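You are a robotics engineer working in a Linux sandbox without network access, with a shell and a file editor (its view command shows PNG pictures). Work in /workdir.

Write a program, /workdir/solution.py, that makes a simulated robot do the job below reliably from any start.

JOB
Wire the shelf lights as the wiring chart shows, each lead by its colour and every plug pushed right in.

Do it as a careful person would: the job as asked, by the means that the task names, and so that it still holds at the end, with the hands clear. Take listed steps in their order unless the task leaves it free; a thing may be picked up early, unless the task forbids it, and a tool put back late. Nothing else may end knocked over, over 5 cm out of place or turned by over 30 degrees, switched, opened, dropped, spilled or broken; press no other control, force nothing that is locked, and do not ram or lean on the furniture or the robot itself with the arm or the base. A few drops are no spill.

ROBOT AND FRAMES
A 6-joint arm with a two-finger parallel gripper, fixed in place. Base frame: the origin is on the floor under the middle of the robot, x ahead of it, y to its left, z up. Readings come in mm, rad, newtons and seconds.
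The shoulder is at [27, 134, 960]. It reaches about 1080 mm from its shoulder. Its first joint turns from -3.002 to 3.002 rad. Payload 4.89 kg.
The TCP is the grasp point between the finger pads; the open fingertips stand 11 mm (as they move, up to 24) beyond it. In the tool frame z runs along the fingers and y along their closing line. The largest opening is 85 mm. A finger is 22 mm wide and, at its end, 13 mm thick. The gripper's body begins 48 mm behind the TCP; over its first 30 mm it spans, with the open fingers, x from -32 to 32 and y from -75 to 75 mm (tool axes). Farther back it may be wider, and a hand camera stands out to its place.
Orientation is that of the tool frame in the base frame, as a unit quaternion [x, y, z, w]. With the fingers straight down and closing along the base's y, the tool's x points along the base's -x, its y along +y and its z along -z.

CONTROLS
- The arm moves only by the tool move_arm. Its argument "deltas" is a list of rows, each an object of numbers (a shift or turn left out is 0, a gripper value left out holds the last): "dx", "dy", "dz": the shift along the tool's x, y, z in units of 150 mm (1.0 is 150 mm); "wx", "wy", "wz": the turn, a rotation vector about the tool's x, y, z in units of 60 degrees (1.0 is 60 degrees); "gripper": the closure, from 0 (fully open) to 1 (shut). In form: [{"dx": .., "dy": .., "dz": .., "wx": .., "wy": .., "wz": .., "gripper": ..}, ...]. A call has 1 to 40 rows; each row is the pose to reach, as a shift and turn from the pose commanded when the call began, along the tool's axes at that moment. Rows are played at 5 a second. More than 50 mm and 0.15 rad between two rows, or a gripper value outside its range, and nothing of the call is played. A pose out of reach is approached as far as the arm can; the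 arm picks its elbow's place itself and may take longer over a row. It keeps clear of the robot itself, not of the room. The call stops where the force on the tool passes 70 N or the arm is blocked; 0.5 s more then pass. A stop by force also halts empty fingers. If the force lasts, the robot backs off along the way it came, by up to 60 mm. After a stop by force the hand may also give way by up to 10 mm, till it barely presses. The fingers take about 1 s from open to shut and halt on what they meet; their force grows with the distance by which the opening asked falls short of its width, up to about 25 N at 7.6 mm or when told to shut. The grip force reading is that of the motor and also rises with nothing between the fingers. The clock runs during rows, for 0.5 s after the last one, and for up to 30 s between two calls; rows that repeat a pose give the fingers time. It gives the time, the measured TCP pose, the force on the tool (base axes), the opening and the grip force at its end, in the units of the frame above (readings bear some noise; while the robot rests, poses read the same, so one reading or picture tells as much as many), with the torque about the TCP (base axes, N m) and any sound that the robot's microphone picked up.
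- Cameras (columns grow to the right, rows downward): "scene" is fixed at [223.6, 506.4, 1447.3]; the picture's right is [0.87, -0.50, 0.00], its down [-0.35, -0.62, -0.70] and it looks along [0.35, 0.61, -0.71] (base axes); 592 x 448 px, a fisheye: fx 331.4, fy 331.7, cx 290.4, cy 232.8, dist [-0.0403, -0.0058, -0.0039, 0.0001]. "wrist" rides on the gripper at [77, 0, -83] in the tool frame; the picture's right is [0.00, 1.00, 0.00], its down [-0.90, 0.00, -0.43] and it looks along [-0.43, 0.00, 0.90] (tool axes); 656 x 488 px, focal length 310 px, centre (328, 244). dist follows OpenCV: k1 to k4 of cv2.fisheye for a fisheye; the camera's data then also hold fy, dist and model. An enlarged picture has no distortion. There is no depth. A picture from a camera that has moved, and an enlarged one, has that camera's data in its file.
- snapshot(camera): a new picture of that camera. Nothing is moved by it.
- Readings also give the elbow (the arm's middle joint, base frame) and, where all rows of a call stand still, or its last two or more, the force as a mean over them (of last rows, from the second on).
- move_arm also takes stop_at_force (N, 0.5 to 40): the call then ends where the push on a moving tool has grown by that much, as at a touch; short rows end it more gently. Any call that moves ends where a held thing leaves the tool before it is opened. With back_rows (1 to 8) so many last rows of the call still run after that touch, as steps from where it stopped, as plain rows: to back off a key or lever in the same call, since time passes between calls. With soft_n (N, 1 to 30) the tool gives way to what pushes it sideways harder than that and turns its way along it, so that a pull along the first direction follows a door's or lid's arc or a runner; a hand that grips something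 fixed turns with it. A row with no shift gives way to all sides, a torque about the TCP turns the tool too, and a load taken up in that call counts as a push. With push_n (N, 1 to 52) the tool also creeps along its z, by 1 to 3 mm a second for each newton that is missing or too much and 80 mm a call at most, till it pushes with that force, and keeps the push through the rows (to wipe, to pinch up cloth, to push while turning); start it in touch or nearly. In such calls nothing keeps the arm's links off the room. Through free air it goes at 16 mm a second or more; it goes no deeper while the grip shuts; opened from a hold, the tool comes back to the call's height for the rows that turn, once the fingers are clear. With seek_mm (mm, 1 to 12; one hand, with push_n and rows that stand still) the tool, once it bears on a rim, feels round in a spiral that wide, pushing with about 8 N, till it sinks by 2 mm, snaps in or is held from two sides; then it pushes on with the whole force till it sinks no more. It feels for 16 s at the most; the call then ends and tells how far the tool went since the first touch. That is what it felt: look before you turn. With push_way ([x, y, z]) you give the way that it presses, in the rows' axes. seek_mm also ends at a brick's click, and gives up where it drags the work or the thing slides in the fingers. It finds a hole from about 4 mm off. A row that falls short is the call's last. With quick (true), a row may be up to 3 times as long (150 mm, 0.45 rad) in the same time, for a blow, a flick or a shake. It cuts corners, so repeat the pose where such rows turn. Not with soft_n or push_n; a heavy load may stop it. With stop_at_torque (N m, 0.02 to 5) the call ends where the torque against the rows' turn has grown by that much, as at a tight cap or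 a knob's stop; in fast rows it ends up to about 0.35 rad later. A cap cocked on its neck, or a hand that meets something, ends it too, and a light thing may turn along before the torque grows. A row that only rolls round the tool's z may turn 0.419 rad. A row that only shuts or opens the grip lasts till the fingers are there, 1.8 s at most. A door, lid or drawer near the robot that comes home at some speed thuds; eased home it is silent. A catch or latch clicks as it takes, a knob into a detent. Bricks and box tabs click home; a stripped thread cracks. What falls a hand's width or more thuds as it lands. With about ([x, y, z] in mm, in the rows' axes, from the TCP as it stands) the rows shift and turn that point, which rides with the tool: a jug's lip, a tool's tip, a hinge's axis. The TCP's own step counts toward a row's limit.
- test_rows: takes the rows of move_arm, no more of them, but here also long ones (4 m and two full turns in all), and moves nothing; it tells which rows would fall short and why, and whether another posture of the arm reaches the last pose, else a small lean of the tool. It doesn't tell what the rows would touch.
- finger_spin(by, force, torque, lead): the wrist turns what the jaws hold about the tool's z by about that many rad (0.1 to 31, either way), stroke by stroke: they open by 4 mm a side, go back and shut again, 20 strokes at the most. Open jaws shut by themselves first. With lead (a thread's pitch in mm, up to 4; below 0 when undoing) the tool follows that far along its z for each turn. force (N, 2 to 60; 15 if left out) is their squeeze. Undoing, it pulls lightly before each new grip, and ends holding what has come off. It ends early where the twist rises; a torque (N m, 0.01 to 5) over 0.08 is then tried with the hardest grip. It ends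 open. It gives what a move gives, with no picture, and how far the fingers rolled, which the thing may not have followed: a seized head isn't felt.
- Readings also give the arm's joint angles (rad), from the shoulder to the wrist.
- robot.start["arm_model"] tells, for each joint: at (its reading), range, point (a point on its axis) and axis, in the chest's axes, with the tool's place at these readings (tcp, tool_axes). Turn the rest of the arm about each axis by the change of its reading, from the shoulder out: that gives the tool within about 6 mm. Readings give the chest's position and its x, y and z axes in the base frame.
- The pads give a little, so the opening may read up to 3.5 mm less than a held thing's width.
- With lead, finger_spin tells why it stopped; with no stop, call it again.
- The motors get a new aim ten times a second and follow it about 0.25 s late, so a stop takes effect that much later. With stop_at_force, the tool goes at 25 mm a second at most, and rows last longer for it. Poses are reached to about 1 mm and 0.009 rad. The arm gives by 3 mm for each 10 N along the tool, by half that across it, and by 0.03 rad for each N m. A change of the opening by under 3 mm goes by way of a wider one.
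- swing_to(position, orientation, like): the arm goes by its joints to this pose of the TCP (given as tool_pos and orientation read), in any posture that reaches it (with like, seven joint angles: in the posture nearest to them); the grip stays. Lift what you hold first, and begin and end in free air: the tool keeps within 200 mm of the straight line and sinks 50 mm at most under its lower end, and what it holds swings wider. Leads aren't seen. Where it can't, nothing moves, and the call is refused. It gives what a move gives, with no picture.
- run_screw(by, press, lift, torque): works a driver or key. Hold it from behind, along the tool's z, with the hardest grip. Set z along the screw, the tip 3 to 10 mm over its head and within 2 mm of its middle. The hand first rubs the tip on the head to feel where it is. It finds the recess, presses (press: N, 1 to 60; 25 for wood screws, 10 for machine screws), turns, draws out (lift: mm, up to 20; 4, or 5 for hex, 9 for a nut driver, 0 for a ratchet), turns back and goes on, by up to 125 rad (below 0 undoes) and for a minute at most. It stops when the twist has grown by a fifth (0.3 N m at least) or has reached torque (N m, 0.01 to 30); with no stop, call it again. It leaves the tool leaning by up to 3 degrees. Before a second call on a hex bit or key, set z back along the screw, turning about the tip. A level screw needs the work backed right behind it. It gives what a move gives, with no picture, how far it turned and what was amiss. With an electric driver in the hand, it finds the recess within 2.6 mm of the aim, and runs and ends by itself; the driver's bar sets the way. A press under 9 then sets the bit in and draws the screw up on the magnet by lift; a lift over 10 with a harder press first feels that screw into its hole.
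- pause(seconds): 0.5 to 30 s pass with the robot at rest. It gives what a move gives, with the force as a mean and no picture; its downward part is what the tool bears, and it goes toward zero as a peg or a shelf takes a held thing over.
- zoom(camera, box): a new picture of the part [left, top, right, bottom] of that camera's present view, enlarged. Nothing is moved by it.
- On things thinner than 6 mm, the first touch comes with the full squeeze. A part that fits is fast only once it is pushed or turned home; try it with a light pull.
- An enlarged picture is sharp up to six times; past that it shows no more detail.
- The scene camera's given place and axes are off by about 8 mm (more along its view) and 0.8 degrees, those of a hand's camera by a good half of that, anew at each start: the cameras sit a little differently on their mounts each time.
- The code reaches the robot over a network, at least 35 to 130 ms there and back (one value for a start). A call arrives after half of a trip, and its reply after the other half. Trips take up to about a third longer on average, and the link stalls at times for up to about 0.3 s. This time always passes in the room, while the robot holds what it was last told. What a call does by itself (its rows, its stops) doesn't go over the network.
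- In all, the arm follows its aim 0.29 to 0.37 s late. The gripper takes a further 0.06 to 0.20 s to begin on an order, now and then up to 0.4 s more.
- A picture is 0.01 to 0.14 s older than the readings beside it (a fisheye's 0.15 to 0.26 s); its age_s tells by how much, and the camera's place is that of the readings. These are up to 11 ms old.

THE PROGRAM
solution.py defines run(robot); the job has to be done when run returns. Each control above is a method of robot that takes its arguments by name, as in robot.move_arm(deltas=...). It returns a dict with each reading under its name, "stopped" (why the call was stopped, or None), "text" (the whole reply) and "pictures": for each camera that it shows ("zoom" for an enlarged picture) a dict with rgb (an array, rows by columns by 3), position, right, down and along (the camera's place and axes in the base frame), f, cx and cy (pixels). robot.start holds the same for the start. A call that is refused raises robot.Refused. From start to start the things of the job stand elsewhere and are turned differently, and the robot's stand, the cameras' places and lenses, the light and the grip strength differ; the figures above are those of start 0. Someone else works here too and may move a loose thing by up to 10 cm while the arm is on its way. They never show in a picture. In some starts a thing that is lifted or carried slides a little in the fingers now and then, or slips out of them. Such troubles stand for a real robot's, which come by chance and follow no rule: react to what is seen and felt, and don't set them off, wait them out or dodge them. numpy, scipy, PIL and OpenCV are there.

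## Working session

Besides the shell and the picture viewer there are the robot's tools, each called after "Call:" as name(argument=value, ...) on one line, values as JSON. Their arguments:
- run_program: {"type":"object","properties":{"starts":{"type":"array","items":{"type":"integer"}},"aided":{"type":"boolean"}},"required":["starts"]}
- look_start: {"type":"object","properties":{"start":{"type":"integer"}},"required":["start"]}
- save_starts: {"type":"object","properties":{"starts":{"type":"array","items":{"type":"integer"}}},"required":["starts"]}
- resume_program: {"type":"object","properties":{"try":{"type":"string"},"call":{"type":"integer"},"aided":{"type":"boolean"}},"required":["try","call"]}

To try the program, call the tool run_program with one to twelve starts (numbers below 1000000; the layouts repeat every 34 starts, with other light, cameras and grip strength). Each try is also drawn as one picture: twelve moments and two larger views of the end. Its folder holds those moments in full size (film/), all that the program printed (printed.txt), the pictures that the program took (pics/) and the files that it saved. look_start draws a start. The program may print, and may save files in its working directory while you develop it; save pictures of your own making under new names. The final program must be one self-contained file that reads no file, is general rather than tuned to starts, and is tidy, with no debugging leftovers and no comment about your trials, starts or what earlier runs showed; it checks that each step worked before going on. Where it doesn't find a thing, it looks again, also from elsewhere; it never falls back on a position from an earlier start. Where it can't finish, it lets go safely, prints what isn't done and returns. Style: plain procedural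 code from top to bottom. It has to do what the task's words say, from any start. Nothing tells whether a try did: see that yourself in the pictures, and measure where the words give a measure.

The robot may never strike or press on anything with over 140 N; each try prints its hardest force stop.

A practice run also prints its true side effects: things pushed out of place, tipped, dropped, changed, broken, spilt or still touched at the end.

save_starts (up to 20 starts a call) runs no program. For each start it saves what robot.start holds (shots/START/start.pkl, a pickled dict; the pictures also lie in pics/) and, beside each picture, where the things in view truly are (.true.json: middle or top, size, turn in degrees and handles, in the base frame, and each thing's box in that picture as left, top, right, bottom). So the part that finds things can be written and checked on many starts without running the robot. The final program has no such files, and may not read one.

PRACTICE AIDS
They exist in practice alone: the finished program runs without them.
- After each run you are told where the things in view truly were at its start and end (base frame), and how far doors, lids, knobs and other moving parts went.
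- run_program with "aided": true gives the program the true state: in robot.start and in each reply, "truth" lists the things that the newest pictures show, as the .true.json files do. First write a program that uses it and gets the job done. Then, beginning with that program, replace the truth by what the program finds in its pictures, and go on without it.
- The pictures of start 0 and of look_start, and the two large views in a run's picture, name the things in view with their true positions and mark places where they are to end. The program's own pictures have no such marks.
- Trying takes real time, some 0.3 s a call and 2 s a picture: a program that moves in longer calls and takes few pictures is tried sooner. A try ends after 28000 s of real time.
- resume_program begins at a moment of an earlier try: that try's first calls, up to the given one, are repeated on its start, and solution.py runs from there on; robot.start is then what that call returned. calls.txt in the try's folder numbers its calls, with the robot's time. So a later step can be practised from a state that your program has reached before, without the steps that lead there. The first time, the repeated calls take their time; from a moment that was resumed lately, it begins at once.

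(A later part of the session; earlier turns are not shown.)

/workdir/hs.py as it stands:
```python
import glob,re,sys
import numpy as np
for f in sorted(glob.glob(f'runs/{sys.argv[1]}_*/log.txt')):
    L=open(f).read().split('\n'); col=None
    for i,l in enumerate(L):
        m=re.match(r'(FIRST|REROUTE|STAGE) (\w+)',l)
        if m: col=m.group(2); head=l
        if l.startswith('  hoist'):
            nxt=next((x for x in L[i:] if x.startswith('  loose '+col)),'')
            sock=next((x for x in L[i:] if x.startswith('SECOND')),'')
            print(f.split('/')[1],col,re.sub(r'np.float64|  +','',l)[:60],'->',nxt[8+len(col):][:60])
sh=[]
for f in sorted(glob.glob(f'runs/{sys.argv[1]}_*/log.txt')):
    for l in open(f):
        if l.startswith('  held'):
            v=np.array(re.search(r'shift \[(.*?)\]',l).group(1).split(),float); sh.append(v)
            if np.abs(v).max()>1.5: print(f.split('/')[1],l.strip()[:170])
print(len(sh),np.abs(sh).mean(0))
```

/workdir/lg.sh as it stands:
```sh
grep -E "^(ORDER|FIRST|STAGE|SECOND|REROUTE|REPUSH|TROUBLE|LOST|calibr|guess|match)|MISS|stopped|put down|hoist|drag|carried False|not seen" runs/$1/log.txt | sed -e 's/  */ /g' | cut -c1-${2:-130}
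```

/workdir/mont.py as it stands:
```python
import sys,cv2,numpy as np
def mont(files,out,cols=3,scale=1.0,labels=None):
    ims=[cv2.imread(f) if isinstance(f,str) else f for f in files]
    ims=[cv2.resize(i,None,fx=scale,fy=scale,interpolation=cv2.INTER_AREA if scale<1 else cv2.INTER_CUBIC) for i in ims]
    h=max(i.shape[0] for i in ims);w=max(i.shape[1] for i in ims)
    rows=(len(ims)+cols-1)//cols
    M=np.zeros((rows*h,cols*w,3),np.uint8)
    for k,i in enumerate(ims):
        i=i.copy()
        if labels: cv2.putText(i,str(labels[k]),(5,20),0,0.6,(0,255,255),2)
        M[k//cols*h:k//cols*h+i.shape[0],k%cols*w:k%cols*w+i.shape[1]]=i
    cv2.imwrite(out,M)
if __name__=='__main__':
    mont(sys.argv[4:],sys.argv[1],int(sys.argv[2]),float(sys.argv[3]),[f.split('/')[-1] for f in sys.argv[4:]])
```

Call:
run_program(starts=[15,16,18,19,20,21,23,24,25,26,39,51])

```text
start 15: the program ran to its end; ended at 787 s after 342 calls; force stops 0; side effects: none; picture: runs/017_start15/film.png
truly, at the start (base frame, mm): red lead middle [537.0, 179.0, 743.0]; red plug middle [574.0, 304.0, 747.0], turned -54.0 degrees; red plug middle [667.0, 174.0, 747.0], turned -54.0 degrees; black lead middle [709.0, -86.0, 739.0]; black plug middle [770.0, 19.0, 748.0], turned -61.0 degrees; black plug middle [828.0, -100.0, 747.0], turned -64.0 degrees; blue lead middle [333.0, 452.0, 743.0]; blue plug middle [441.0, 471.0, 747.0], turned -50.0 degrees; yellow lead middle [462.0, 147.0, 741.0]; yellow plug middle [464.0, 247.0, 747.0], turned -23.0 degrees; yellow plug middle [535.0, 212.0, 748.0], turned -24.0 degrees; green lead middle [701.0, 38.0, 743.0]; green plug middle [712.0, 137.0, 747.0], turned -30.0 degrees; green plug middle [781.0, 96.0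, 747.0], turned -30.0 degrees; wiring chart middle [874.0, 464.0, 953.0], turned -45.0 degrees
truly, at the end (base frame, mm): red lead middle [497.0, 344.0, 764.0]; red plug middle [472.0, 493.0, 783.0], turned -45.0 degrees; red plug middle [644.0, 322.0, 784.0], turned -45.0 degrees; black lead middle [532.0, 314.0, 764.0]; black plug middle [672.0, 296.0, 784.0], turned -45.0 degrees; black plug middle [521.0, 447.0, 784.0], turned 135.0 degrees; blue lead middle [579.0, 264.0, 760.0]; blue plug middle [582.0, 383.0, 784.0], turned -45.0 degrees; blue plug middle [697.0, 268.0, 784.0], turned -45.0 degrees; yellow lead middle [688.0, 157.0, 774.0]; yellow plug middle [770.0, 195.0, 784.0], turned 116.0 degrees; yellow plug middle [725.0, 241.0, 784.0], turned -45.0 degrees; green lead middle [799.0, 44.0, 762.0]; green plug middle [838.0, 127.0, 784.0], turned -45.0 degrees; green plug middle [884.0, 82.0, 784.0], turned -45.0 degrees; wiring chart middle [874.0, 464.0, 953.0], turned -45.0 degrees
10 12 [] [] 0 []

start 16: the program ran to its end; ended at 730 s after 307 calls; force stops 0; side effects: none; picture: runs/017_start16/film.png
truly, at the start (base frame, mm): red lead middle [498.0, 138.0, 743.0]; red plug middle [528.0, 265.0, 747.0], turned -51.0 degrees; red plug middle [628.0, 140.0, 747.0], turned -51.0 degrees; black lead middle [689.0, -29.0, 744.0]; black plug middle [721.0, 92.0, 747.0], turned -47.0 degrees; black plug middle [805.0, -12.0, 747.0], turned -44.0 degrees; blue lead middle [232.0, 319.0, 741.0]; blue plug middle [284.0, 416.0, 747.0], turned -58.0 degrees; blue plug middle [342.0, 322.0, 747.0], turned -58.0 degrees; yellow lead middle [376.0, 255.0, 743.0]; yellow plug middle [425.0, 341.0, 747.0], turned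 -53.0 degrees; yellow plug middle [473.0, 277.0, 747.0], turned -53.0 degrees; green lead middle [652.0, 10.0, 743.0]; green plug middle [682.0, 105.0, 747.0], turned -40.0 degrees; green plug middle [741.0, 51.0, 747.0], turned -41.0 degrees
truly, at the end (base frame, mm): red lead middle [456.0, 314.0, 766.0]; red plug middle [609.0, 286.0, 784.0], turned -45.0 degrees; red plug middle [437.0, 458.0, 784.0], turned 135.0 degrees; black lead middle [492.0, 279.0, 776.0]; black plug middle [637.0, 261.0, 784.0], turned -46.0 degrees; black plug middle [486.0, 412.0, 784.0], turned 135.0 degrees; blue lead middle [546.0, 223.0, 774.0]; blue plug middle [662.0, 232.0, 784.0], turned 135.0 degrees; blue plug middle [546.0, 348.0, 784.0], turned -45.0 degrees; yellow lead middle [651.0, 121.0, 762.0]; yellow plug middle [689.0, 205.0, 784.0], turned -44.0 degrees; yellow plug middle [735.0, 160.0, 783.0], turned -45.0 degrees; green lead middle [767.0, 8.0, 774.0]; green plug middle [848.0, 47.0, 784.0], turned -127.0 degrees; green plug middle [803.0, 92.0, 784.0], turned -45.0 degrees; wiring chart middle [839.0, 429.0, 953.0], turned -45.0 degrees
10 10 [] [] 0 []

start 18: the program ran to its end; ended at 726 s after 307 calls; force stops 0; side effects: none; picture: runs/017_start18/film.png
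truly, at the start (base frame, mm): red lead middle [340.0, 544.0, 743.0]; red plug middle [244.0, 631.0, 747.0], turned 10.0 degrees; red plug middle [401.0, 658.0, 747.0], turned 10.0 degrees; black lead middle [648.0, 563.0, 743.0]; black plug middle [621.0, 680.0, 747.0], turned -20.0 degrees; black plug middle [745.0, 634.0, 747.0], turned -20.0 degrees; blue lead middle [-64.0, 513.0, 743.0]; blue plug middle [-56.0, 623.0, 747.0], turned -34.0 degrees; blue plug middle [35.0, 561.0, 747.0], turned -34.0 degrees; yellow lead middle [132.0, 550.0, 743.0]; yellow plug middle [102.0, 645.0, 747.0], turned -6.0 degrees; yellow plug middle [181.0, 637.0, 747.0], turned -6.0 degrees; green lead middle [468.0, 559.0, 743.0]; green plug middle [449.0, 656.0, 747.0], turned -13.0 degrees; green plug middle [527.0, 639.0, 747.0], turned -13.0 degrees
truly, at the end (base frame, mm): red lead middle [151.0, 645.0, 767.0]; red plug middle [278.0, 733.0, 784.0], turned 0.0 degrees; red plug middle [35.0, 733.0, 784.0], turned 180.0 degrees; black lead middle [202.0, 645.0, 775.0]; black plug middle [316.0, 735.0, 784.0], turned 0.0 degrees; black plug middle [103.0, 735.0, 784.0], turned -180.0 degrees; blue lead middle [278.0, 643.0, 771.0]; blue plug middle [354.0, 732.0, 783.0], turned 180.0 degrees; blue plug middle [190.0, 732.0, 784.0], turned 0.0 degrees; yellow lead middle [425.0, 646.0, 763.0]; yellow plug middle [392.0, 733.0, 784.0], turned 0.0 degrees; yellow plug middle [457.0, 733.0, 784.0], turned 0.0 degrees; green lead middle [586.0, 648.0, 776.0]; green plug middle [617.0, 733.0, 784.0], turned 136.0 degrees; green plug middle [553.0, 733.0, 784.0], turned 0.0 degrees; wiring chart middle [340.0, 997.0, 953.0], turned 0.0 degrees
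10 10 [] [] 0 []

start 19: the program ran to its end; ended at 736 s after 306 calls; force stops 0; side effects: none; picture: runs/017_start19/film.png
truly, at the start (base frame, mm): red lead middle [655.0, 151.0, 744.0]; red plug middle [683.0, 277.0, 747.0], turned -50.0 degrees; red plug middle [785.0, 154.0, 747.0], turned -50.0 degrees; black lead middle [809.0, -55.0, 743.0]; black plug middle [849.0, 59.0, 747.0], turned -53.0 degrees; black plug middle [929.0, -46.0, 747.0], turned -53.0 degrees; blue lead middle [401.0, 438.0, 743.0]; blue plug middle [433.0, 544.0, 747.0], turned -47.0 degrees; blue plug middle [508.0, 464.0, 747.0], turned -47.0 degrees; yellow lead middle [478.0, 343.0, 743.0]; yellow plug middle [525.0, 430.0, 747.0], turned -52.0 degrees; yellow plug middle [575.0, 367.0, 747.0], turned -52.0 degrees; green lead middle [747.0, 118.0, 743.0]; green plug middle [784.0, 210.0, 747.0], turned -46.0 degrees; green plug middle [840.0, 153.0, 747.0], turned -46.0 degrees
truly, at the end (base frame, mm): red lead middle [528.0, 384.0, 762.0]; red plug middle [679.0, 357.0, 784.0], turned -45.0 degrees; red plug middle [507.0, 528.0, 783.0], turned 135.0 degrees; black lead middle [564.0, 349.0, 773.0]; black plug middle [708.0, 332.0, 784.0], turned -45.0 degrees; black plug middle [557.0, 483.0, 784.0], turned 135.0 degrees; blue lead middle [611.0, 301.0, 766.0]; blue plug middle [617.0, 419.0, 784.0], turned -45.0 degrees; blue plug middle [733.0, 303.0, 784.0], turned -45.0 degrees; yellow lead middle [722.0, 192.0, 762.0]; yellow plug middle [760.0, 276.0, 784.0], turned -45.0 degrees; yellow plug middle [806.0, 230.0, 784.0], turned -45.0 degrees; green lead middle [837.0, 79.0, 775.0]; green plug middle [919.0, 117.0, 784.0],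 turned 165.0 degrees; green plug middle [874.0, 163.0, 784.0], turned -45.0 degrees; wiring chart middle [910.0, 500.0, 953.0], turned -45.0 degrees
10 10 [] [] 0 []

start 20: the program ran to its end; ended at 778 s after 317 calls; force stops 0; side effects: none; picture: runs/017_start20/film.png
truly, at the start (base frame, mm): red lead middle [294.0, 623.0, 743.0]; red plug middle [227.0, 748.0, 747.0], turned -17.0 degrees; red plug middle [380.0, 701.0, 747.0], turned -17.0 degrees; black lead middle [736.0, 609.0, 743.0]; black plug middle [624.0, 655.0, 747.0], turned 34.0 degrees; black plug middle [733.0, 730.0, 747.0], turned 34.0 degrees; blue lead middle [-14.0, 597.0, 743.0]; blue plug middle [-68.0, 693.0, 747.0], turned -1.0 degrees; blue plug middle [42.0, 691.0, 747.0], turned -1.0 degrees; yellow lead middle [127.0, 561.0, 743.0]; yellow plug middle [139.0, 659.0, 747.0], turned -31.0 degrees; yellow plug middle [208.0, 618.0, 747.0], turned -30.0 degrees; green lead middle [496.0, 609.0, 743.0]; green plug middle [440.0, 690.0, 747.0], turned 10.0 degrees; green plug middle [519.0, 705.0, 747.0], turned 10.0 degrees; bottle cap middle [-238.0, 690.0, 910.0], turned -105.0 degrees
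truly, at the end (base frame, mm): red lead middle [148.0, 697.0, 765.0]; red plug middle [278.0, 783.0, 784.0], turned 0.0 degrees; red plug middle [35.0, 783.0, 784.0], turned -180.0 degrees; black lead middle [204.0, 697.0, 767.0]; black plug middle [316.0, 785.0, 784.0], turned 0.0 degrees; black plug middle [103.0, 785.0, 784.0], turned -180.0 degrees; blue lead middle [269.0, 695.0, 765.0]; blue plug middle [190.0, 782.0, 784.0], turned 0.0 degrees; blue plug middle [354.0, 782.0, 784.0], turned 0.0 degrees; yellow lead middle [429.0, 697.0, 774.0]; yellow plug middle [457.0, 782.0, 783.0], turned -118.0 degrees; yellow plug middle [392.0, 783.0, 784.0], turned 0.0 degrees; green lead middle [596.0, 714.0, 806.0]; green plug middle [617.0, 783.0, 784.0], turned 115.0 degrees; green plug middle [553.0, 783.0, 784.0], turned 0.0 degrees; wiring chart middle [336.0, 1042.0, 953.0], turned 1.0 degrees
10 10 [] [] 0 []

start 21: the program ran to its end; ended at 782 s after 340 calls; force stops 0; side effects: none; picture: runs/017_start21/film.png
truly, at the start (base frame, mm): red lead middle [392.0, 567.0, 743.0]; red plug middle [349.0, 690.0, 747.0], turned -19.0 degrees; red plug middle [501.0, 638.0, 747.0], turned -19.0 degrees; black lead middle [759.0, 569.0, 743.0]; black plug middle [693.0, 670.0, 747.0], turned 0.0 degrees; black plug middle [825.0, 670.0, 747.0], turned 0.0 degrees; blue lead middle [68.0, 558.0, 743.0]; blue plug middle [120.0, 655.0, 747.0], turned 2.0 degrees; yellow lead middle [322.0, 491.0, 742.0]; yellow plug middle [284.0, 582.0, 747.0], turned -1.0 degrees; yellow plug middle [364.0, 581.0, 747.0], turned -1.0 degrees; green lead middle [636.0, 531.0, 743.0]; green plug middle [556.0, 590.0, 747.0], turned 30.0 degrees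; green plug middle [626.0, 630.0, 747.0], turned 30.0 degrees
truly, at the end (base frame, mm): red lead middle [258.0, 645.0, 765.0]; red plug middle [135.0, 733.0, 784.0], turned 0.0 degrees; red plug middle [378.0, 733.0, 784.0], turned 0.0 degrees; black lead middle [304.0, 648.0, 763.0]; black plug middle [416.0, 735.0, 784.0], turned 0.0 degrees; black plug middle [203.0, 735.0, 784.0], turned -180.0 degrees; blue lead middle [373.0, 646.0, 761.0]; blue plug middle [290.0, 732.0, 784.0], turned 0.0 degrees; blue plug middle [454.0, 732.0, 784.0], turned 0.0 degrees; yellow lead middle [526.0, 647.0, 775.0]; yellow plug middle [557.0, 732.0, 784.0], turned 127.0 degrees; yellow plug middle [492.0, 733.0, 784.0], turned 0.0 degrees; green lead middle [684.0, 646.0, 762.0]; green plug middle [653.0, 733.0, 784.0], turned 0.0 degrees; green plug middle [717.0, 733.0, 784.0], turned 0.0 degrees; wiring chart middle [440.0, 997.0, 953.0], turned 0.0 degrees
10 12 [] [] 0 []

start 23: the program ran to its end; ended at 815 s after 331 calls; force stops 0; side effects: none; picture: runs/017_start23/film.png
truly, at the start (base frame, mm): red lead middle [379.0, 655.0, 743.0]; red plug middle [300.0, 758.0, 747.0], turned 0.0 degrees; red plug middle [460.0, 758.0, 747.0], turned 0.0 degrees; black lead middle [704.0, 538.0, 740.0]; black plug middle [621.0, 625.0, 747.0], turned 10.0 degrees; black plug middle [751.0, 649.0, 747.0], turned 10.0 degrees; blue lead middle [187.0, 537.0, 739.0]; blue plug middle [97.0, 600.0, 747.0], turned 25.0 degrees; blue plug middle [197.0, 646.0, 747.0], turned 25.0 degrees; yellow lead middle [182.0, 637.0, 743.0]; yellow plug middle [156.0, 732.0, 747.0], turned -8.0 degrees; yellow plug middle [235.0, 720.0, 747.0],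 turned -8.0 degrees; green lead middle [514.0, 580.0, 743.0]; green plug middle [483.0, 674.0, 747.0], turned -6.0 degrees; green plug middle [563.0, 666.0, 747.0], turned -6.0 degrees
truly, at the end (base frame, mm): red lead middle [207.0, 696.0, 762.0]; black lead middle [261.0, 698.0, 762.0]; blue lead middle [323.0, 696.0, 760.0]; yellow lead middle [473.0, 696.0, 763.0]; yellow plug middle [507.0, 783.0, 784.0], turned 0.0 degrees; green lead middle [634.0, 696.0, 763.0]; green plug middle [603.0, 783.0, 784.0], turned 0.0 degrees; green plug middle [667.0, 783.0, 784.0], turned 0.0 degrees; wiring chart middle [386.0, 1037.0, 953.0], turned 1.0 degrees
10 11 [] [] 0 []

start 24: the program ran to its end; ended at 760 s after 324 calls; force stops 0; side effects: none; picture: runs/017_start24/film.png
truly, at the start (base frame, mm): red lead middle [342.0, 491.0, 743.0]; red plug middle [315.0, 616.0, 747.0], turned -26.0 degrees; red plug middle [459.0, 549.0, 747.0], turned -26.0 degrees; black lead middle [612.0, 531.0, 743.0]; black plug middle [542.0, 630.0, 747.0], turned 2.0 degrees; black plug middle [674.0, 634.0, 747.0], turned 2.0 degrees; blue lead middle [15.0, 499.0, 743.0]; blue plug middle [-25.0, 601.0, 747.0], turned -8.0 degrees; blue plug middle [83.0, 586.0, 747.0], turned -8.0 degrees; yellow lead middle [216.0, 520.0, 743.0]; yellow plug middle [164.0, 603.0, 747.0], turned 10.0 degrees; yellow plug middle [234.0, 615.0, 747.0], turned 12.0 degrees; green lead middle [544.0, 517.0, 745.0]; green plug middle [506.0, 608.0, 747.0], turned -1.0 degrees; green plug middle [586.0, 607.0, 747.0], turned -1.0 degrees
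truly, at the end (base frame, mm): red lead middle [200.0, 593.0, 771.0]; red plug middle [328.0, 683.0, 784.0], turned 0.0 degrees; red plug middle [85.0, 683.0, 784.0], turned 180.0 degrees; black lead middle [253.0, 595.0, 778.0]; black plug middle [366.0, 685.0, 784.0], turned 0.0 degrees; black plug middle [153.0, 685.0, 784.0], turned -180.0 degrees; blue lead middle [328.0, 594.0, 771.0]; blue plug middle [404.0, 682.0, 784.0], turned 180.0 degrees; blue plug middle [240.0, 682.0, 784.0], turned 0.0 degrees; yellow lead middle [475.0, 596.0, 763.0]; yellow plug middle [442.0, 683.0, 784.0], turned 0.0 degrees; yellow plug middle [507.0, 683.0, 784.0], turned 0.0 degrees; green lead middle [634.0, 596.0, 762.0]; green plug middle [603.0, 683.0, 784.0], turned 0.0 degrees; green plug middle [667.0, 683.0, 784.0], turned 0.0 degrees; wiring chart middle [390.0, 947.0, 953.0], turned 0.0 degrees
10 11 [] [] 0 []

start 25: the program ran to its end; ended at 735 s after 306 calls; force stops 0; side effects: none; picture: runs/017_start25/film.png
truly, at the start (base frame, mm): red lead middle [380.0, 531.0, 744.0]; red plug middle [306.0, 638.0, 747.0], turned -3.0 degrees; red plug middle [459.0, 628.0, 748.0], turned 5.0 degrees; black lead middle [672.0, 401.0, 721.0]; blue lead middle [-20.0, 562.0, 743.0]; blue plug middle [-55.0, 667.0, 747.0], turned -11.0 degrees; blue plug middle [53.0, 645.0, 747.0], turned -11.0 degrees; yellow lead middle [230.0, 493.0, 743.0]; yellow plug middle [149.0, 550.0, 747.0], turned 31.0 degrees; yellow plug middle [217.0, 592.0, 747.0], turned 31.0 degrees; green lead middle [509.0, 553.0, 745.0]; green plug middle [527.0, 649.0, 747.0], turned -35.0 degrees; bottle cap middle [-188.0, 590.0, 910.0], turned -105.0 degrees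; energy row ticket middle [-165.0, 508.0, 769.0], turned 0.0 degrees; bottle cap middle [-188.0, 685.0, 933.0], turned -20.0 degrees; pomelo tea bottle middle [-188.0, 590.0, 827.0], turned -105.0 degrees
truly, at the end (base frame, mm): red lead middle [202.0, 595.0, 764.0]; black lead middle [253.0, 595.0, 774.0]; blue lead middle [329.0, 593.0, 775.0]; blue plug middle [404.0, 682.0, 784.0], turned 180.0 degrees; yellow lead middle [475.0, 596.0, 762.0]; yellow plug middle [442.0, 683.0, 784.0], turned 0.0 degrees; yellow plug middle [507.0, 683.0, 784.0], turned 0.0 degrees; green lead middle [632.0, 597.0, 762.0]; green plug middle [603.0, 683.0, 784.0], turned 0.0 degrees; green plug middle [667.0, 683.0, 784.0], turned 0.0 degrees; wiring chart middle [390.0, 947.0, 953.0], turned 0.0 degrees
10 10 [] [] 0 []

start 26: the program ran to its end; ended at 845 s after 336 calls; force stops 0; side effects: none; picture: runs/017_start26/film.png
truly, at the start (base frame, mm): red lead middle [415.0, 480.0, 743.0]; red plug middle [343.0, 588.0, 747.0], turned -5.0 degrees; red plug middle [503.0, 575.0, 747.0], turned -4.0 degrees; black lead middle [797.0, 412.0, 742.0]; black plug middle [692.0, 471.0, 747.0], turned 28.0 degrees; black plug middle [809.0, 532.0, 747.0], turned 28.0 degrees; blue lead middle [90.0, 466.0, 743.0]; blue plug middle [30.0, 559.0, 747.0], turned 3.0 degrees; blue plug middle [140.0, 565.0, 747.0], turned 3.0 degrees; yellow lead middle [265.0, 459.0, 743.0]; yellow plug middle [221.0, 547.0, 747.0], turned 3.0 degrees; yellow plug middle [300.0, 552.0, 747.0], turned 3.0 degrees; green lead middle [575.0, 458.0, 743.0]; green plug middle [563.0, 556.0, 747.0], turned -17.0 degrees; green plug middle [640.0, 533.0, 747.0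], turned -17.0 degrees
truly, at the end (base frame, mm): red lead middle [249.0, 546.0, 763.0]; red plug middle [378.0, 633.0, 784.0], turned 0.0 degrees; red plug middle [135.0, 633.0, 784.0], turned 180.0 degrees; black lead middle [303.0, 547.0, 768.0]; black plug middle [416.0, 635.0, 784.0], turned 0.0 degrees; black plug middle [203.0, 635.0, 784.0], turned -180.0 degrees; blue lead middle [366.0, 544.0, 773.0]; blue plug middle [290.0, 632.0, 784.0], turned 0.0 degrees; blue plug middle [454.0, 632.0, 784.0], turned 180.0 degrees; yellow lead middle [527.0, 547.0, 774.0]; yellow plug middle [557.0, 633.0, 784.0], turned -41.0 degrees; yellow plug middle [492.0, 633.0, 784.0], turned 0.0 degrees; green lead middle [683.0, 546.0, 762.0]; green plug middle [653.0, 633.0, 784.0], turned 0.0 degrees; green plug middle [717.0, 633.0, 784.0], turned 0.0 degrees; wiring chart middle [440.0, 897.0, 953.0], turned 0.0 degrees
10 13 [] [] 3 ['blue']

start 39: the program ran to its end; ended at 750 s after 310 calls; force stops 0; side effects: none; picture: runs/017_start39/film.png
truly, at the start (base frame, mm): red lead middle [290.0, 465.0, 743.0]; red plug middle [285.0, 594.0, 747.0], turned -35.0 degrees; red plug middle [416.0, 502.0, 747.0], turned -36.0 degrees; black lead middle [711.0, 438.0, 743.0]; black plug middle [654.0, 544.0, 747.0], turned -5.0 degrees; black plug middle [785.0, 533.0, 747.0], turned -5.0 degrees; blue lead middle [13.0, 428.0, 743.0]; blue plug middle [-21.0, 533.0, 747.0], turned -12.0 degrees; blue plug middle [87.0, 510.0, 747.0], turned -12.0 degrees; yellow lead middle [318.0, 392.0, 743.0]; yellow plug middle [260.0, 472.0, 748.0], turned 12.0 degrees; yellow plug middle [336.0, 490.0, 748.0], turned 13.0 degrees; green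 lead middle [427.0, 489.0, 743.0]; green plug middle [410.0, 586.0, 747.0], turned -14.0 degrees; green plug middle [488.0, 567.0, 747.0], turned -14.0 degrees
truly, at the end (base frame, mm): red lead middle [208.0, 548.0, 758.0]; red plug middle [328.0, 633.0, 784.0], turned 0.0 degrees; black lead middle [252.0, 545.0, 775.0]; black plug middle [366.0, 635.0, 784.0], turned 0.0 degrees; blue lead middle [329.0, 543.0, 775.0]; blue plug middle [404.0, 632.0, 784.0], turned 180.0 degrees; blue plug middle [240.0, 632.0, 784.0], turned 0.0 degrees; yellow lead middle [477.0, 548.0, 774.0]; yellow plug middle [507.0, 633.0, 784.0], turned -91.0 degrees; yellow plug middle [442.0, 633.0, 784.0], turned 0.0 degrees; green lead middle [634.0, 546.0, 762.0]; green plug middle [603.0, 633.0, 784.0], turned 0.0 degrees; green plug middle [667.0, 633.0, 784.0], turned 0.0 degrees; wiring chart middle [393.0, 890.0, 953.0], turned 1.0 degrees
10 10 [] [] 0 []

start 51: the program ran to its end; ended at 710 s after 303 calls; force stops 0; side effects: none; picture: runs/017_start51/film.png
truly, at the start (base frame, mm): red lead middle [320.0, 611.0, 743.0]; red plug middle [283.0, 735.0, 747.0], turned -21.0 degrees; red plug middle [432.0, 677.0, 747.0], turned -21.0 degrees; black lead middle [720.0, 613.0, 743.0]; black plug middle [628.0, 691.0, 747.0], turned 17.0 degrees; black plug middle [755.0, 728.0, 747.0], turned 17.0 degrees; blue lead middle [45.0, 609.0, 743.0]; blue plug middle [-1.0, 709.0, 747.0], turned -5.0 degrees; blue plug middle [109.0, 699.0, 747.0], turned -5.0 degrees; yellow lead middle [172.0, 610.0, 743.0]; yellow plug middle [155.0, 708.0, 747.0], turned -13.0 degrees; yellow plug middle [232.0, 689.0, 747.0], turned -13.0 degrees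; green lead middle [501.0, 573.0, 743.0]; green plug middle [476.0, 669.0, 747.0], turned -9.0 degrees; green plug middle [555.0, 656.0, 747.0], turned -9.0 degrees
truly, at the end (base frame, mm): red lead middle [207.0, 698.0, 758.0]; red plug middle [85.0, 783.0, 784.0], turned 0.0 degrees; red plug middle [328.0, 783.0, 784.0], turned 0.0 degrees; black lead middle [255.0, 697.0, 765.0]; black plug middle [366.0, 785.0, 784.0], turned 0.0 degrees; black plug middle [153.0, 785.0, 784.0], turned -180.0 degrees; blue lead middle [320.0, 695.0, 764.0]; blue plug middle [240.0, 782.0, 784.0], turned 0.0 degrees; blue plug middle [404.0, 782.0, 784.0], turned 0.0 degrees; yellow lead middle [475.0, 696.0, 763.0]; yellow plug middle [442.0, 783.0, 784.0], turned 0.0 degrees; yellow plug middle [507.0, 783.0, 784.0], turned 0.0 degrees; green lead middle [637.0, 698.0, 776.0]; green plug middle [667.0, 783.0, 784.0], turned -2.0 degrees; green plug middle [603.0, 783.0, 784.0], turned 0.0 degrees; wiring chart middle [390.0, 1047.0, 953.0], turned 0.0 degrees
10 10 [] [] 0 []
```

```bash
cd /workdir; for d in runs/017_*; do echo $d snaps $(grep -E "^  push" $d/log.txt | grep -c -v "None None") $(grep -E "^  push" $d/log.txt | sed -e 's/.*\] //' | sort | uniq -c | tr '\n' ' ') maxhd $(grep "  seated" $d/log.txt | tail -10 | sed -e 's/.*hd=//' -e 's/ .*//' | tr -d '-' | sort -n | tail -1); done; python - <<'EOF'
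import glob
from mont import mont
ds=sorted(glob.glob('runs/017_*'))
mont([sorted(glob.glob(d+'/map*.jpg'))[-1] for d in ds],'v/a.jpg',2,0.9,[d[-2:] for d in ds])
EOF
```

```text
runs/017_start15 snaps 10 32 None None 10 snap None maxhd 0.4
runs/017_start16 snaps 10 32 None None 10 snap None maxhd 0.8
runs/017_start18 snaps 10 32 None None 10 snap None maxhd 0.4
runs/017_start19 snaps 10 32 None None 10 snap None maxhd 0.6
runs/017_start20 snaps 10 35 None None 10 snap None maxhd 0.4
runs/017_start21 snaps 10 32 None None 10 snap None maxhd 0.4
runs/017_start23 snaps 10 34 None None 10 snap None maxhd 0.4
runs/017_start24 snaps 10 33 None None 10 snap None maxhd 0.2
runs/017_start25 snaps 10 32 None None 10 snap None maxhd 0.4
runs/017_start26 snaps 10 32 None None 10 snap None maxhd 0.3
runs/017_start39 snaps 10 33 None None 10 snap None maxhd 0.4
runs/017_start51 snaps 10 31 None None 10 snap None maxhd 0.3
```

View /workdir/runs/017_start20/film.png

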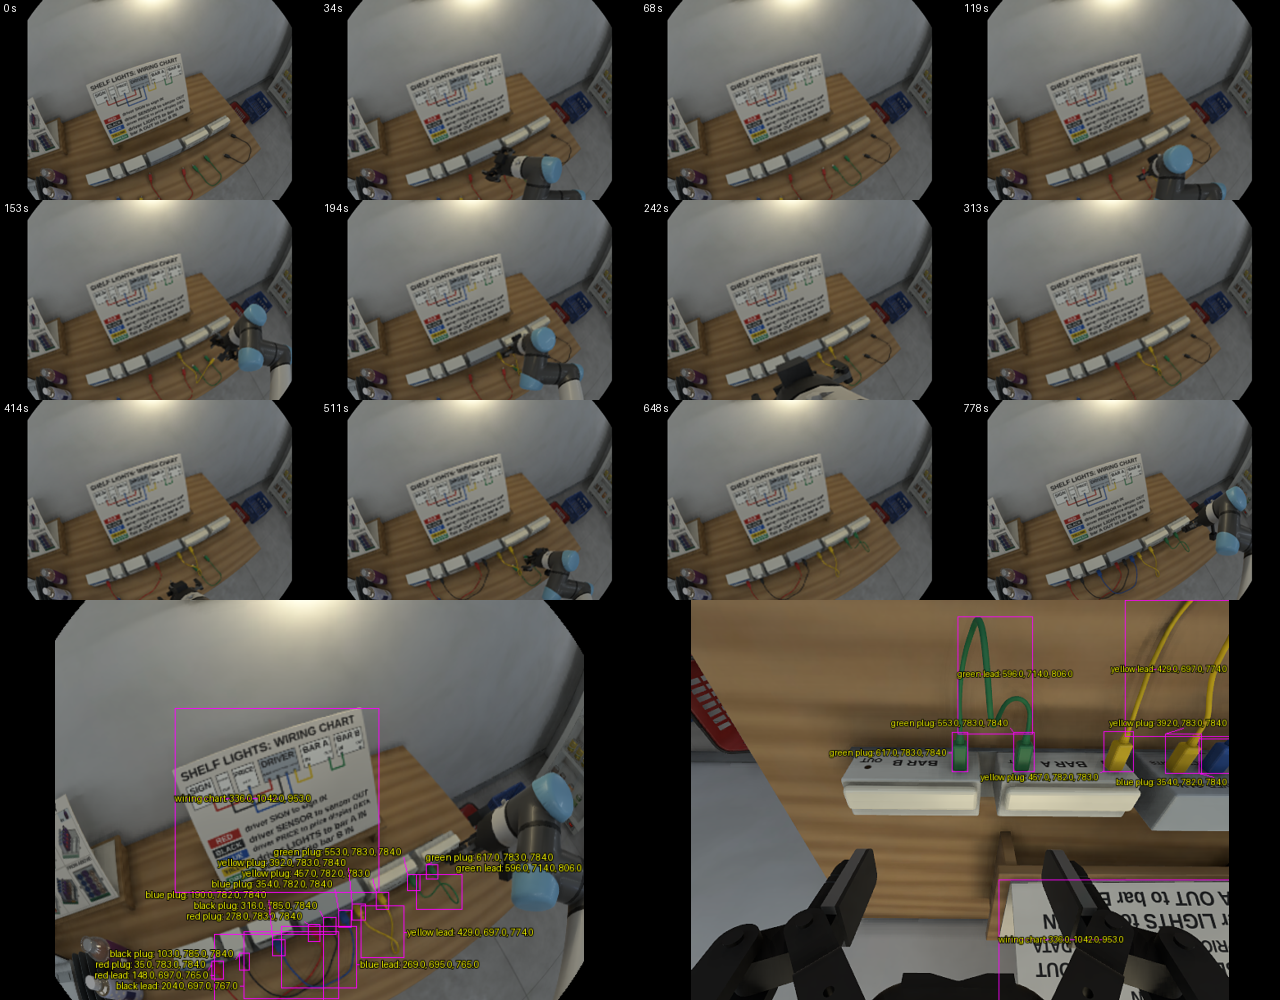

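View /workdir/v/a.jpg

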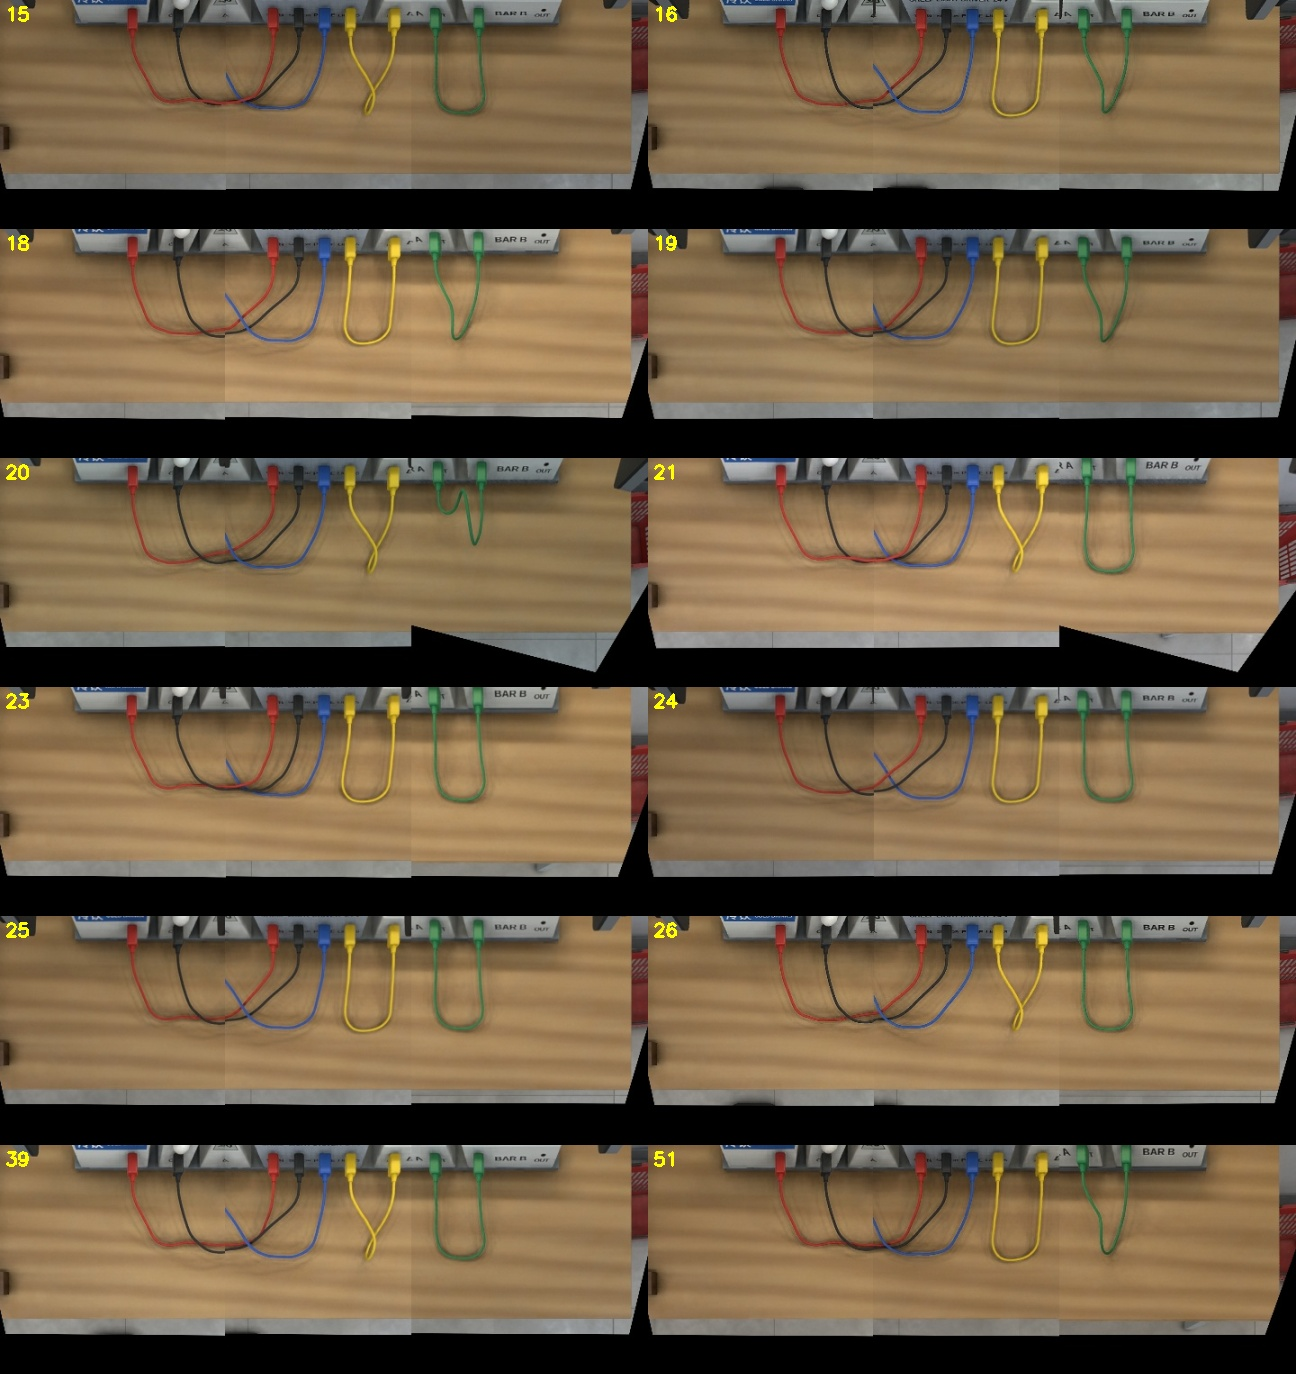

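```bash
cd /workdir && python hs.py 017 | cut -c5-150 | awk 'NR%2==1' | head -45; sh lg.sh 017_start26 120 | grep -A9 "FIRST blue"; grep -h -E "stopped|TROUBLE|carried False|LOST|not seen" runs/017_*/log.txt | cut -c1-120
```

```text
start15 black hoist ((55.0), (-125.0)) driver SENSOR ->  [([107.0, -130.0], 60, 0.91)]
start15 yellow hoist ((485.0), (-185.0)) driver LIGHTS ->  [([434.0, -198.0], -110, 0.98)]
start15 red hoist ((30.0), (-180.0)) driver SIGN ->  [([41.0, -182.0], 50, 1.0)]
start16 red hoist ((-15.0), (-105.0)) driver SIGN ->  [([23.0, -111.0], 50, 1.0)]
start16 blue hoist ((315.0), (-185.0)) price display DATA ->  [([293.0, -188.0], -70, 0.97)]
start18 yellow hoist ((295.0), (-185.0)) bar A IN ->  [([305.0, -186.0], 80, 1.0)]
start18 black hoist ((100.0), (-185.0)) driver SENSOR ->  [([138.0, -194.0], 60, 0.92)]
start18 green hoist ((645.0), (-185.0)) bar A OUT ->  [([586.0, -205.0], -120, 1.0)]
start19 red hoist ((-15.0), (-105.0)) driver SIGN ->  [([26.0, -126.0], 80, 1.0)]
start19 black hoist ((100.0), (-185.0)) driver SENSOR ->  [([163.0, -190.0], 60, 0.92)]
start20 yellow hoist ((560.0), (-95.0)) driver LIGHTS ->  [([492.0, -118.0], -70, 0.85)]
start20 black hoist ((100.0), (-185.0)) driver SENSOR ->  [([146.0, -193.0], 60, 0.95)]
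start20 blue hoist ((315.0), (-185.0)) price display DATA ->  [([311.0, -189.0], -70, 1.0)]
start21 green hoist ((645.0), (-185.0)) bar A OUT ->  [([629.0, -188.0], -80, 1.0)]
start21 blue hoist ((140.0), (-170.0)) driver PRICE ->  [([134.0, -173.0], 70, 1.0)]
start23 blue hoist ((170.0), (-195.0)) driver PRICE ->  [([165.0, -196.0], 70, 0.82)]
start23 yellow hoist ((485.0), (-185.0)) driver LIGHTS ->  [([475.0, -190.0], -80, 0.88)]
start23 black hoist ((100.0), (-185.0)) driver SENSOR ->  [([115.0, -185.0], 60, 0.86)]
start24 yellow hoist ((270.0), (-165.0)) bar A IN ->  [([286.0, -171.0], 70, 0.98)]
start24 red hoist ((30.0), (-180.0)) driver SIGN ->  [([78.0, -183.0], 60, 0.98)]
start25 green hoist ((685.0), (-150.0)) bar A OUT ->  [([596.0, -170.0], -40, 0.92)]
start25 red hoist ((30.0), (-180.0)) driver SIGN ->  [([81.0, -188.0], 70, 1.0)]
start25 blue hoist ((315.0), (-185.0)) price display DATA ->  [([292.0, -188.0], -70, 0.91)]
start26 yellow hoist ((485.0), (-185.0)) driver LIGHTS ->  [([436.0, -201.0], -110, 0.96)]
start26 black hoist ((105.0), (-190.0)) driver SENSOR ->  [([158.0, -195.0], 60, 0.92)]
start39 yellow hoist ((485.0), (-185.0)) driver LIGHTS ->  [([433.0, -198.0], -110, 0.99)]
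start39 black hoist ((100.0), (-185.0)) driver SENSOR ->  [([141.0, -193.0], 60, 0.94)]
start39 blue hoist ((315.0), (-185.0)) price display DATA ->  [([291.0, -185.0], -70, 0.9)]
start51 red hoist ((240.0), (-142.0)) sign IN ->  [([201.0, -145.0], -40, 0.96)]
start51 blue hoist ((300.0), (-197.0)) price display DATA ->  [([304.0, -199.0], -70, 1.0)]
start15 held 6 c=[  68.29 -111.8    65.6 ] hd=0.0 pitch=-27.7 roll=-0.1 seen=1.00 err=0.01 sc=-1.00 shift [0.52 1.89 1.47] w 14.90
start19 held 24 c=[  68.23 -112.23   63.18] hd=-0.2 pitch=-27.2 roll=0.2 seen=1.00 err=0.03 sc=-1.00 shift [0.77 1.66 0.59] w 14.80
start20 held 26 c=[ 581.   -111.76   62.03] hd=-0.0 pitch=-27.7 roll=0.1 seen=1.00 err=0.03 sc=-1.00 shift [-0.67  1.52  0.7 ] w 15.30
start24 held 17 c=[ 154.33 -111.13   63.41] hd=-0.2 pitch=-14.2 roll=0.3 seen=1.00 err=0.02 sc=-1.00 shift [-0.84  0.16 -1.72] w 18.30
[0.48344262 0.43377049 0.42065574]
FIRST blue [-105.28 -86.9 8.3 ]
TROUBLE the place can't be looked at
ORDER blue [] 7.35 599.20
FIRST blue [-105.52 -87.03 8.3 ]
TROUBLE the place can't be looked at
ORDER blue [] 0.07 688.60
FIRST blue [ 446.82 -169.67 8.3 ]
 hoist (np.float64(165.0), np.float64(-190.0)) driver PRICE
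SECOND blue [ 199.5 -201.09 8.3 ] price display DATA 775.70
TROUBLE the place can't be looked at
TROUBLE the place can't be looked at
```

```bash
cd /workdir && for d in runs/014_* runs/017_*; do echo ${d:5} $(grep -E "^guess" $d/log.txt | awk '{print "g"$3}') $(grep -E "^match" $d/log.txt | awk '{print "m"$2"/"$3}') $(grep -E "^calibrated" $d/log.txt | awk '{print "c"$2"/"$3}') $(grep "^table" $d/log.txt) near $(grep "^  near" $d/log.txt | sed -e 's/.*seen=//' -e 's/ .*//' | sort -n | head -2) over $(grep "^  over" $d/log.txt | sed -e 's/.*seen=//' -e 's/ .*//' | sort -n | head -2) held $(grep "^  held" $d/log.txt | sed -e 's/.*seen=//' -e 's/ .*//' | sort -n | head -2) seat $(grep "^  seated" $d/log.txt | sed -e 's/.*seen=//' -e 's/ .*//' | sort -n | head -1) $(grep "^  seated" $d/log.txt | sed -e 's/.*off \[//' | awk '{print $2}' | sort -n | sed -n '1p;$p'); done
```

```text
014_start10 g0.87 m6.26/11 c52/0.18 table -250.00 834.00 near 0.87 0.91 over 0.88 0.91 held 1.00 1.00 seat 1.00 0.25 0.77
014_start13 g0.93 m6.00/10 c51/0.13 table -250.00 834.00 near 0.88 0.89 over 0.89 0.91 held 1.00 1.00 seat 1.00 -0.14 0.55
014_start14 g0.76 m6.55/11 c51/0.16 table -250.00 834.00 near 0.42 0.46 over 0.84 0.92 held 0.90 1.00 seat 1.00 0.45 0.79
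014_start17 g0.76 m6.00/10 c51/0.19 table -250.00 834.00 near 0.64 0.84 over 0.83 0.84 held 0.89 1.00 seat 1.00 0.55 0.82
014_start2 g0.94 m6.00/10 c51/0.16 table -250.00 834.00 near 0.53 0.59 over 0.42 0.43 held 0.92 1.00 seat 1.00 0.42 1.07
014_start22 g0.85 m6.00/10 c51/0.15 table -250.00 834.00 near 0.88 0.91 over 0.87 0.87 held 1.00 1.00 seat 0.93 0.31 1.04
014_start3 g0.75 m6.60/11 c51/0.10 table -250.00 834.00 near 0.78 0.90 over 0.59 0.88 held 1.00 1.00 seat 1.00 0.41 0.69
014_start30 g0.74 m6.60/11 c52/0.15 table -250.00 834.00 near 0.53 0.58 over 0.46 0.50 held 1.00 1.00 seat 0.96 0.33 1.8
014_start5 g0.90 m5.97/10 c51/0.19 table -250.00 834.00 near 0.77 0.89 over 0.81 0.86 held 0.88 1.00 seat 1.00 0.01 0.64
014_start7 g0.72 m6.00/10 c51/0.14 table -250.00 834.00 near 0.55 0.88 over 0.83 0.90 held 0.93 1.00 seat 1.00 0.21 1.18
014_start8 g0.77 m6.00/10 c51/0.23 table -250.00 834.00 near 0.91 0.92 over 0.87 0.90 held 1.00 1.00 seat 0.98 0.32 1.7
014_start9 g0.77 m6.60/11 c52/0.19 table -250.00 834.00 near 0.93 0.93 over 0.85 0.88 held 0.92 0.95 seat 0.98 0.05 1.8
017_start15 g0.92 m6.00/10 c51/0.25 table -250.00 834.00 near 0.89 0.93 over 0.80 0.91 held 0.96 1.00 seat 1.00 -0.06 0.55
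017_start16 g0.91 m6.00/10 c51/0.12 table -250.00 834.00 near 0.92 0.94 over 0.84 0.90 held 0.86 1.00 seat 1.00 -0.12 0.36
017_start18 g0.73 m6.00/10 c51/0.18 table -250.00 834.00 near 0.90 0.93 over 0.86 0.89 held 0.88 1.00 seat 1.00 0.11 0.86
017_start19 g0.92 m6.00/10 c51/0.12 table -250.00 834.00 near 0.91 0.93 over 0.83 0.83 held 0.96 1.00 seat 1.00 0.05 1.02
017_start20 g0.67 m6.60/11 c51/0.15 table -250.00 834.00 near 0.91 0.93 over 0.85 0.88 held 0.77 0.88 seat 0.98 -0.88 1.15
017_start21 g0.84 m6.00/10 c51/0.19 table -250.00 834.00 near 0.94 0.94 over 0.94 0.94 held 1.00 1.00 seat 1.00 0.43 1.76
017_start23 g0.71 m6.00/10 c51/0.16 table -250.00 834.00 near 0.71 0.91 over 0.76 0.87 held 0.95 1.00 seat 0.98 0.19 2.01
017_start24 g0.89 m6.60/11 c52/0.11 table -250.00 834.00 near 0.93 0.95 over 0.84 0.85 held 0.95 1.00 seat 1.00 0.51 0.9
017_start25 g0.72 m6.00/10 c51/0.13 table -250.00 834.00 near 0.92 0.98 over 0.86 0.86 held 0.86 1.00 seat 1.00 0.36 0.78
017_start26 g0.96 m6.00/10 c51/0.14 table -250.00 834.00 near 0.91 0.91 over 0.87 0.91 held 0.88 1.00 seat 1.00 0.32 0.64
017_start39 g0.90 m6.60/11 c52/0.21 table -250.00 834.00 near 0.88 0.91 over 0.82 0.85 held 0.95 1.00 seat 1.00 0.08 0.69
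017_start51 g0.77 m6.00/10 c51/0.20 table -252.00 834.00 near 0.87 0.91 over 0.82 0.89 held 1.00 1.00 seat 0.95 -0.09 2.07
```

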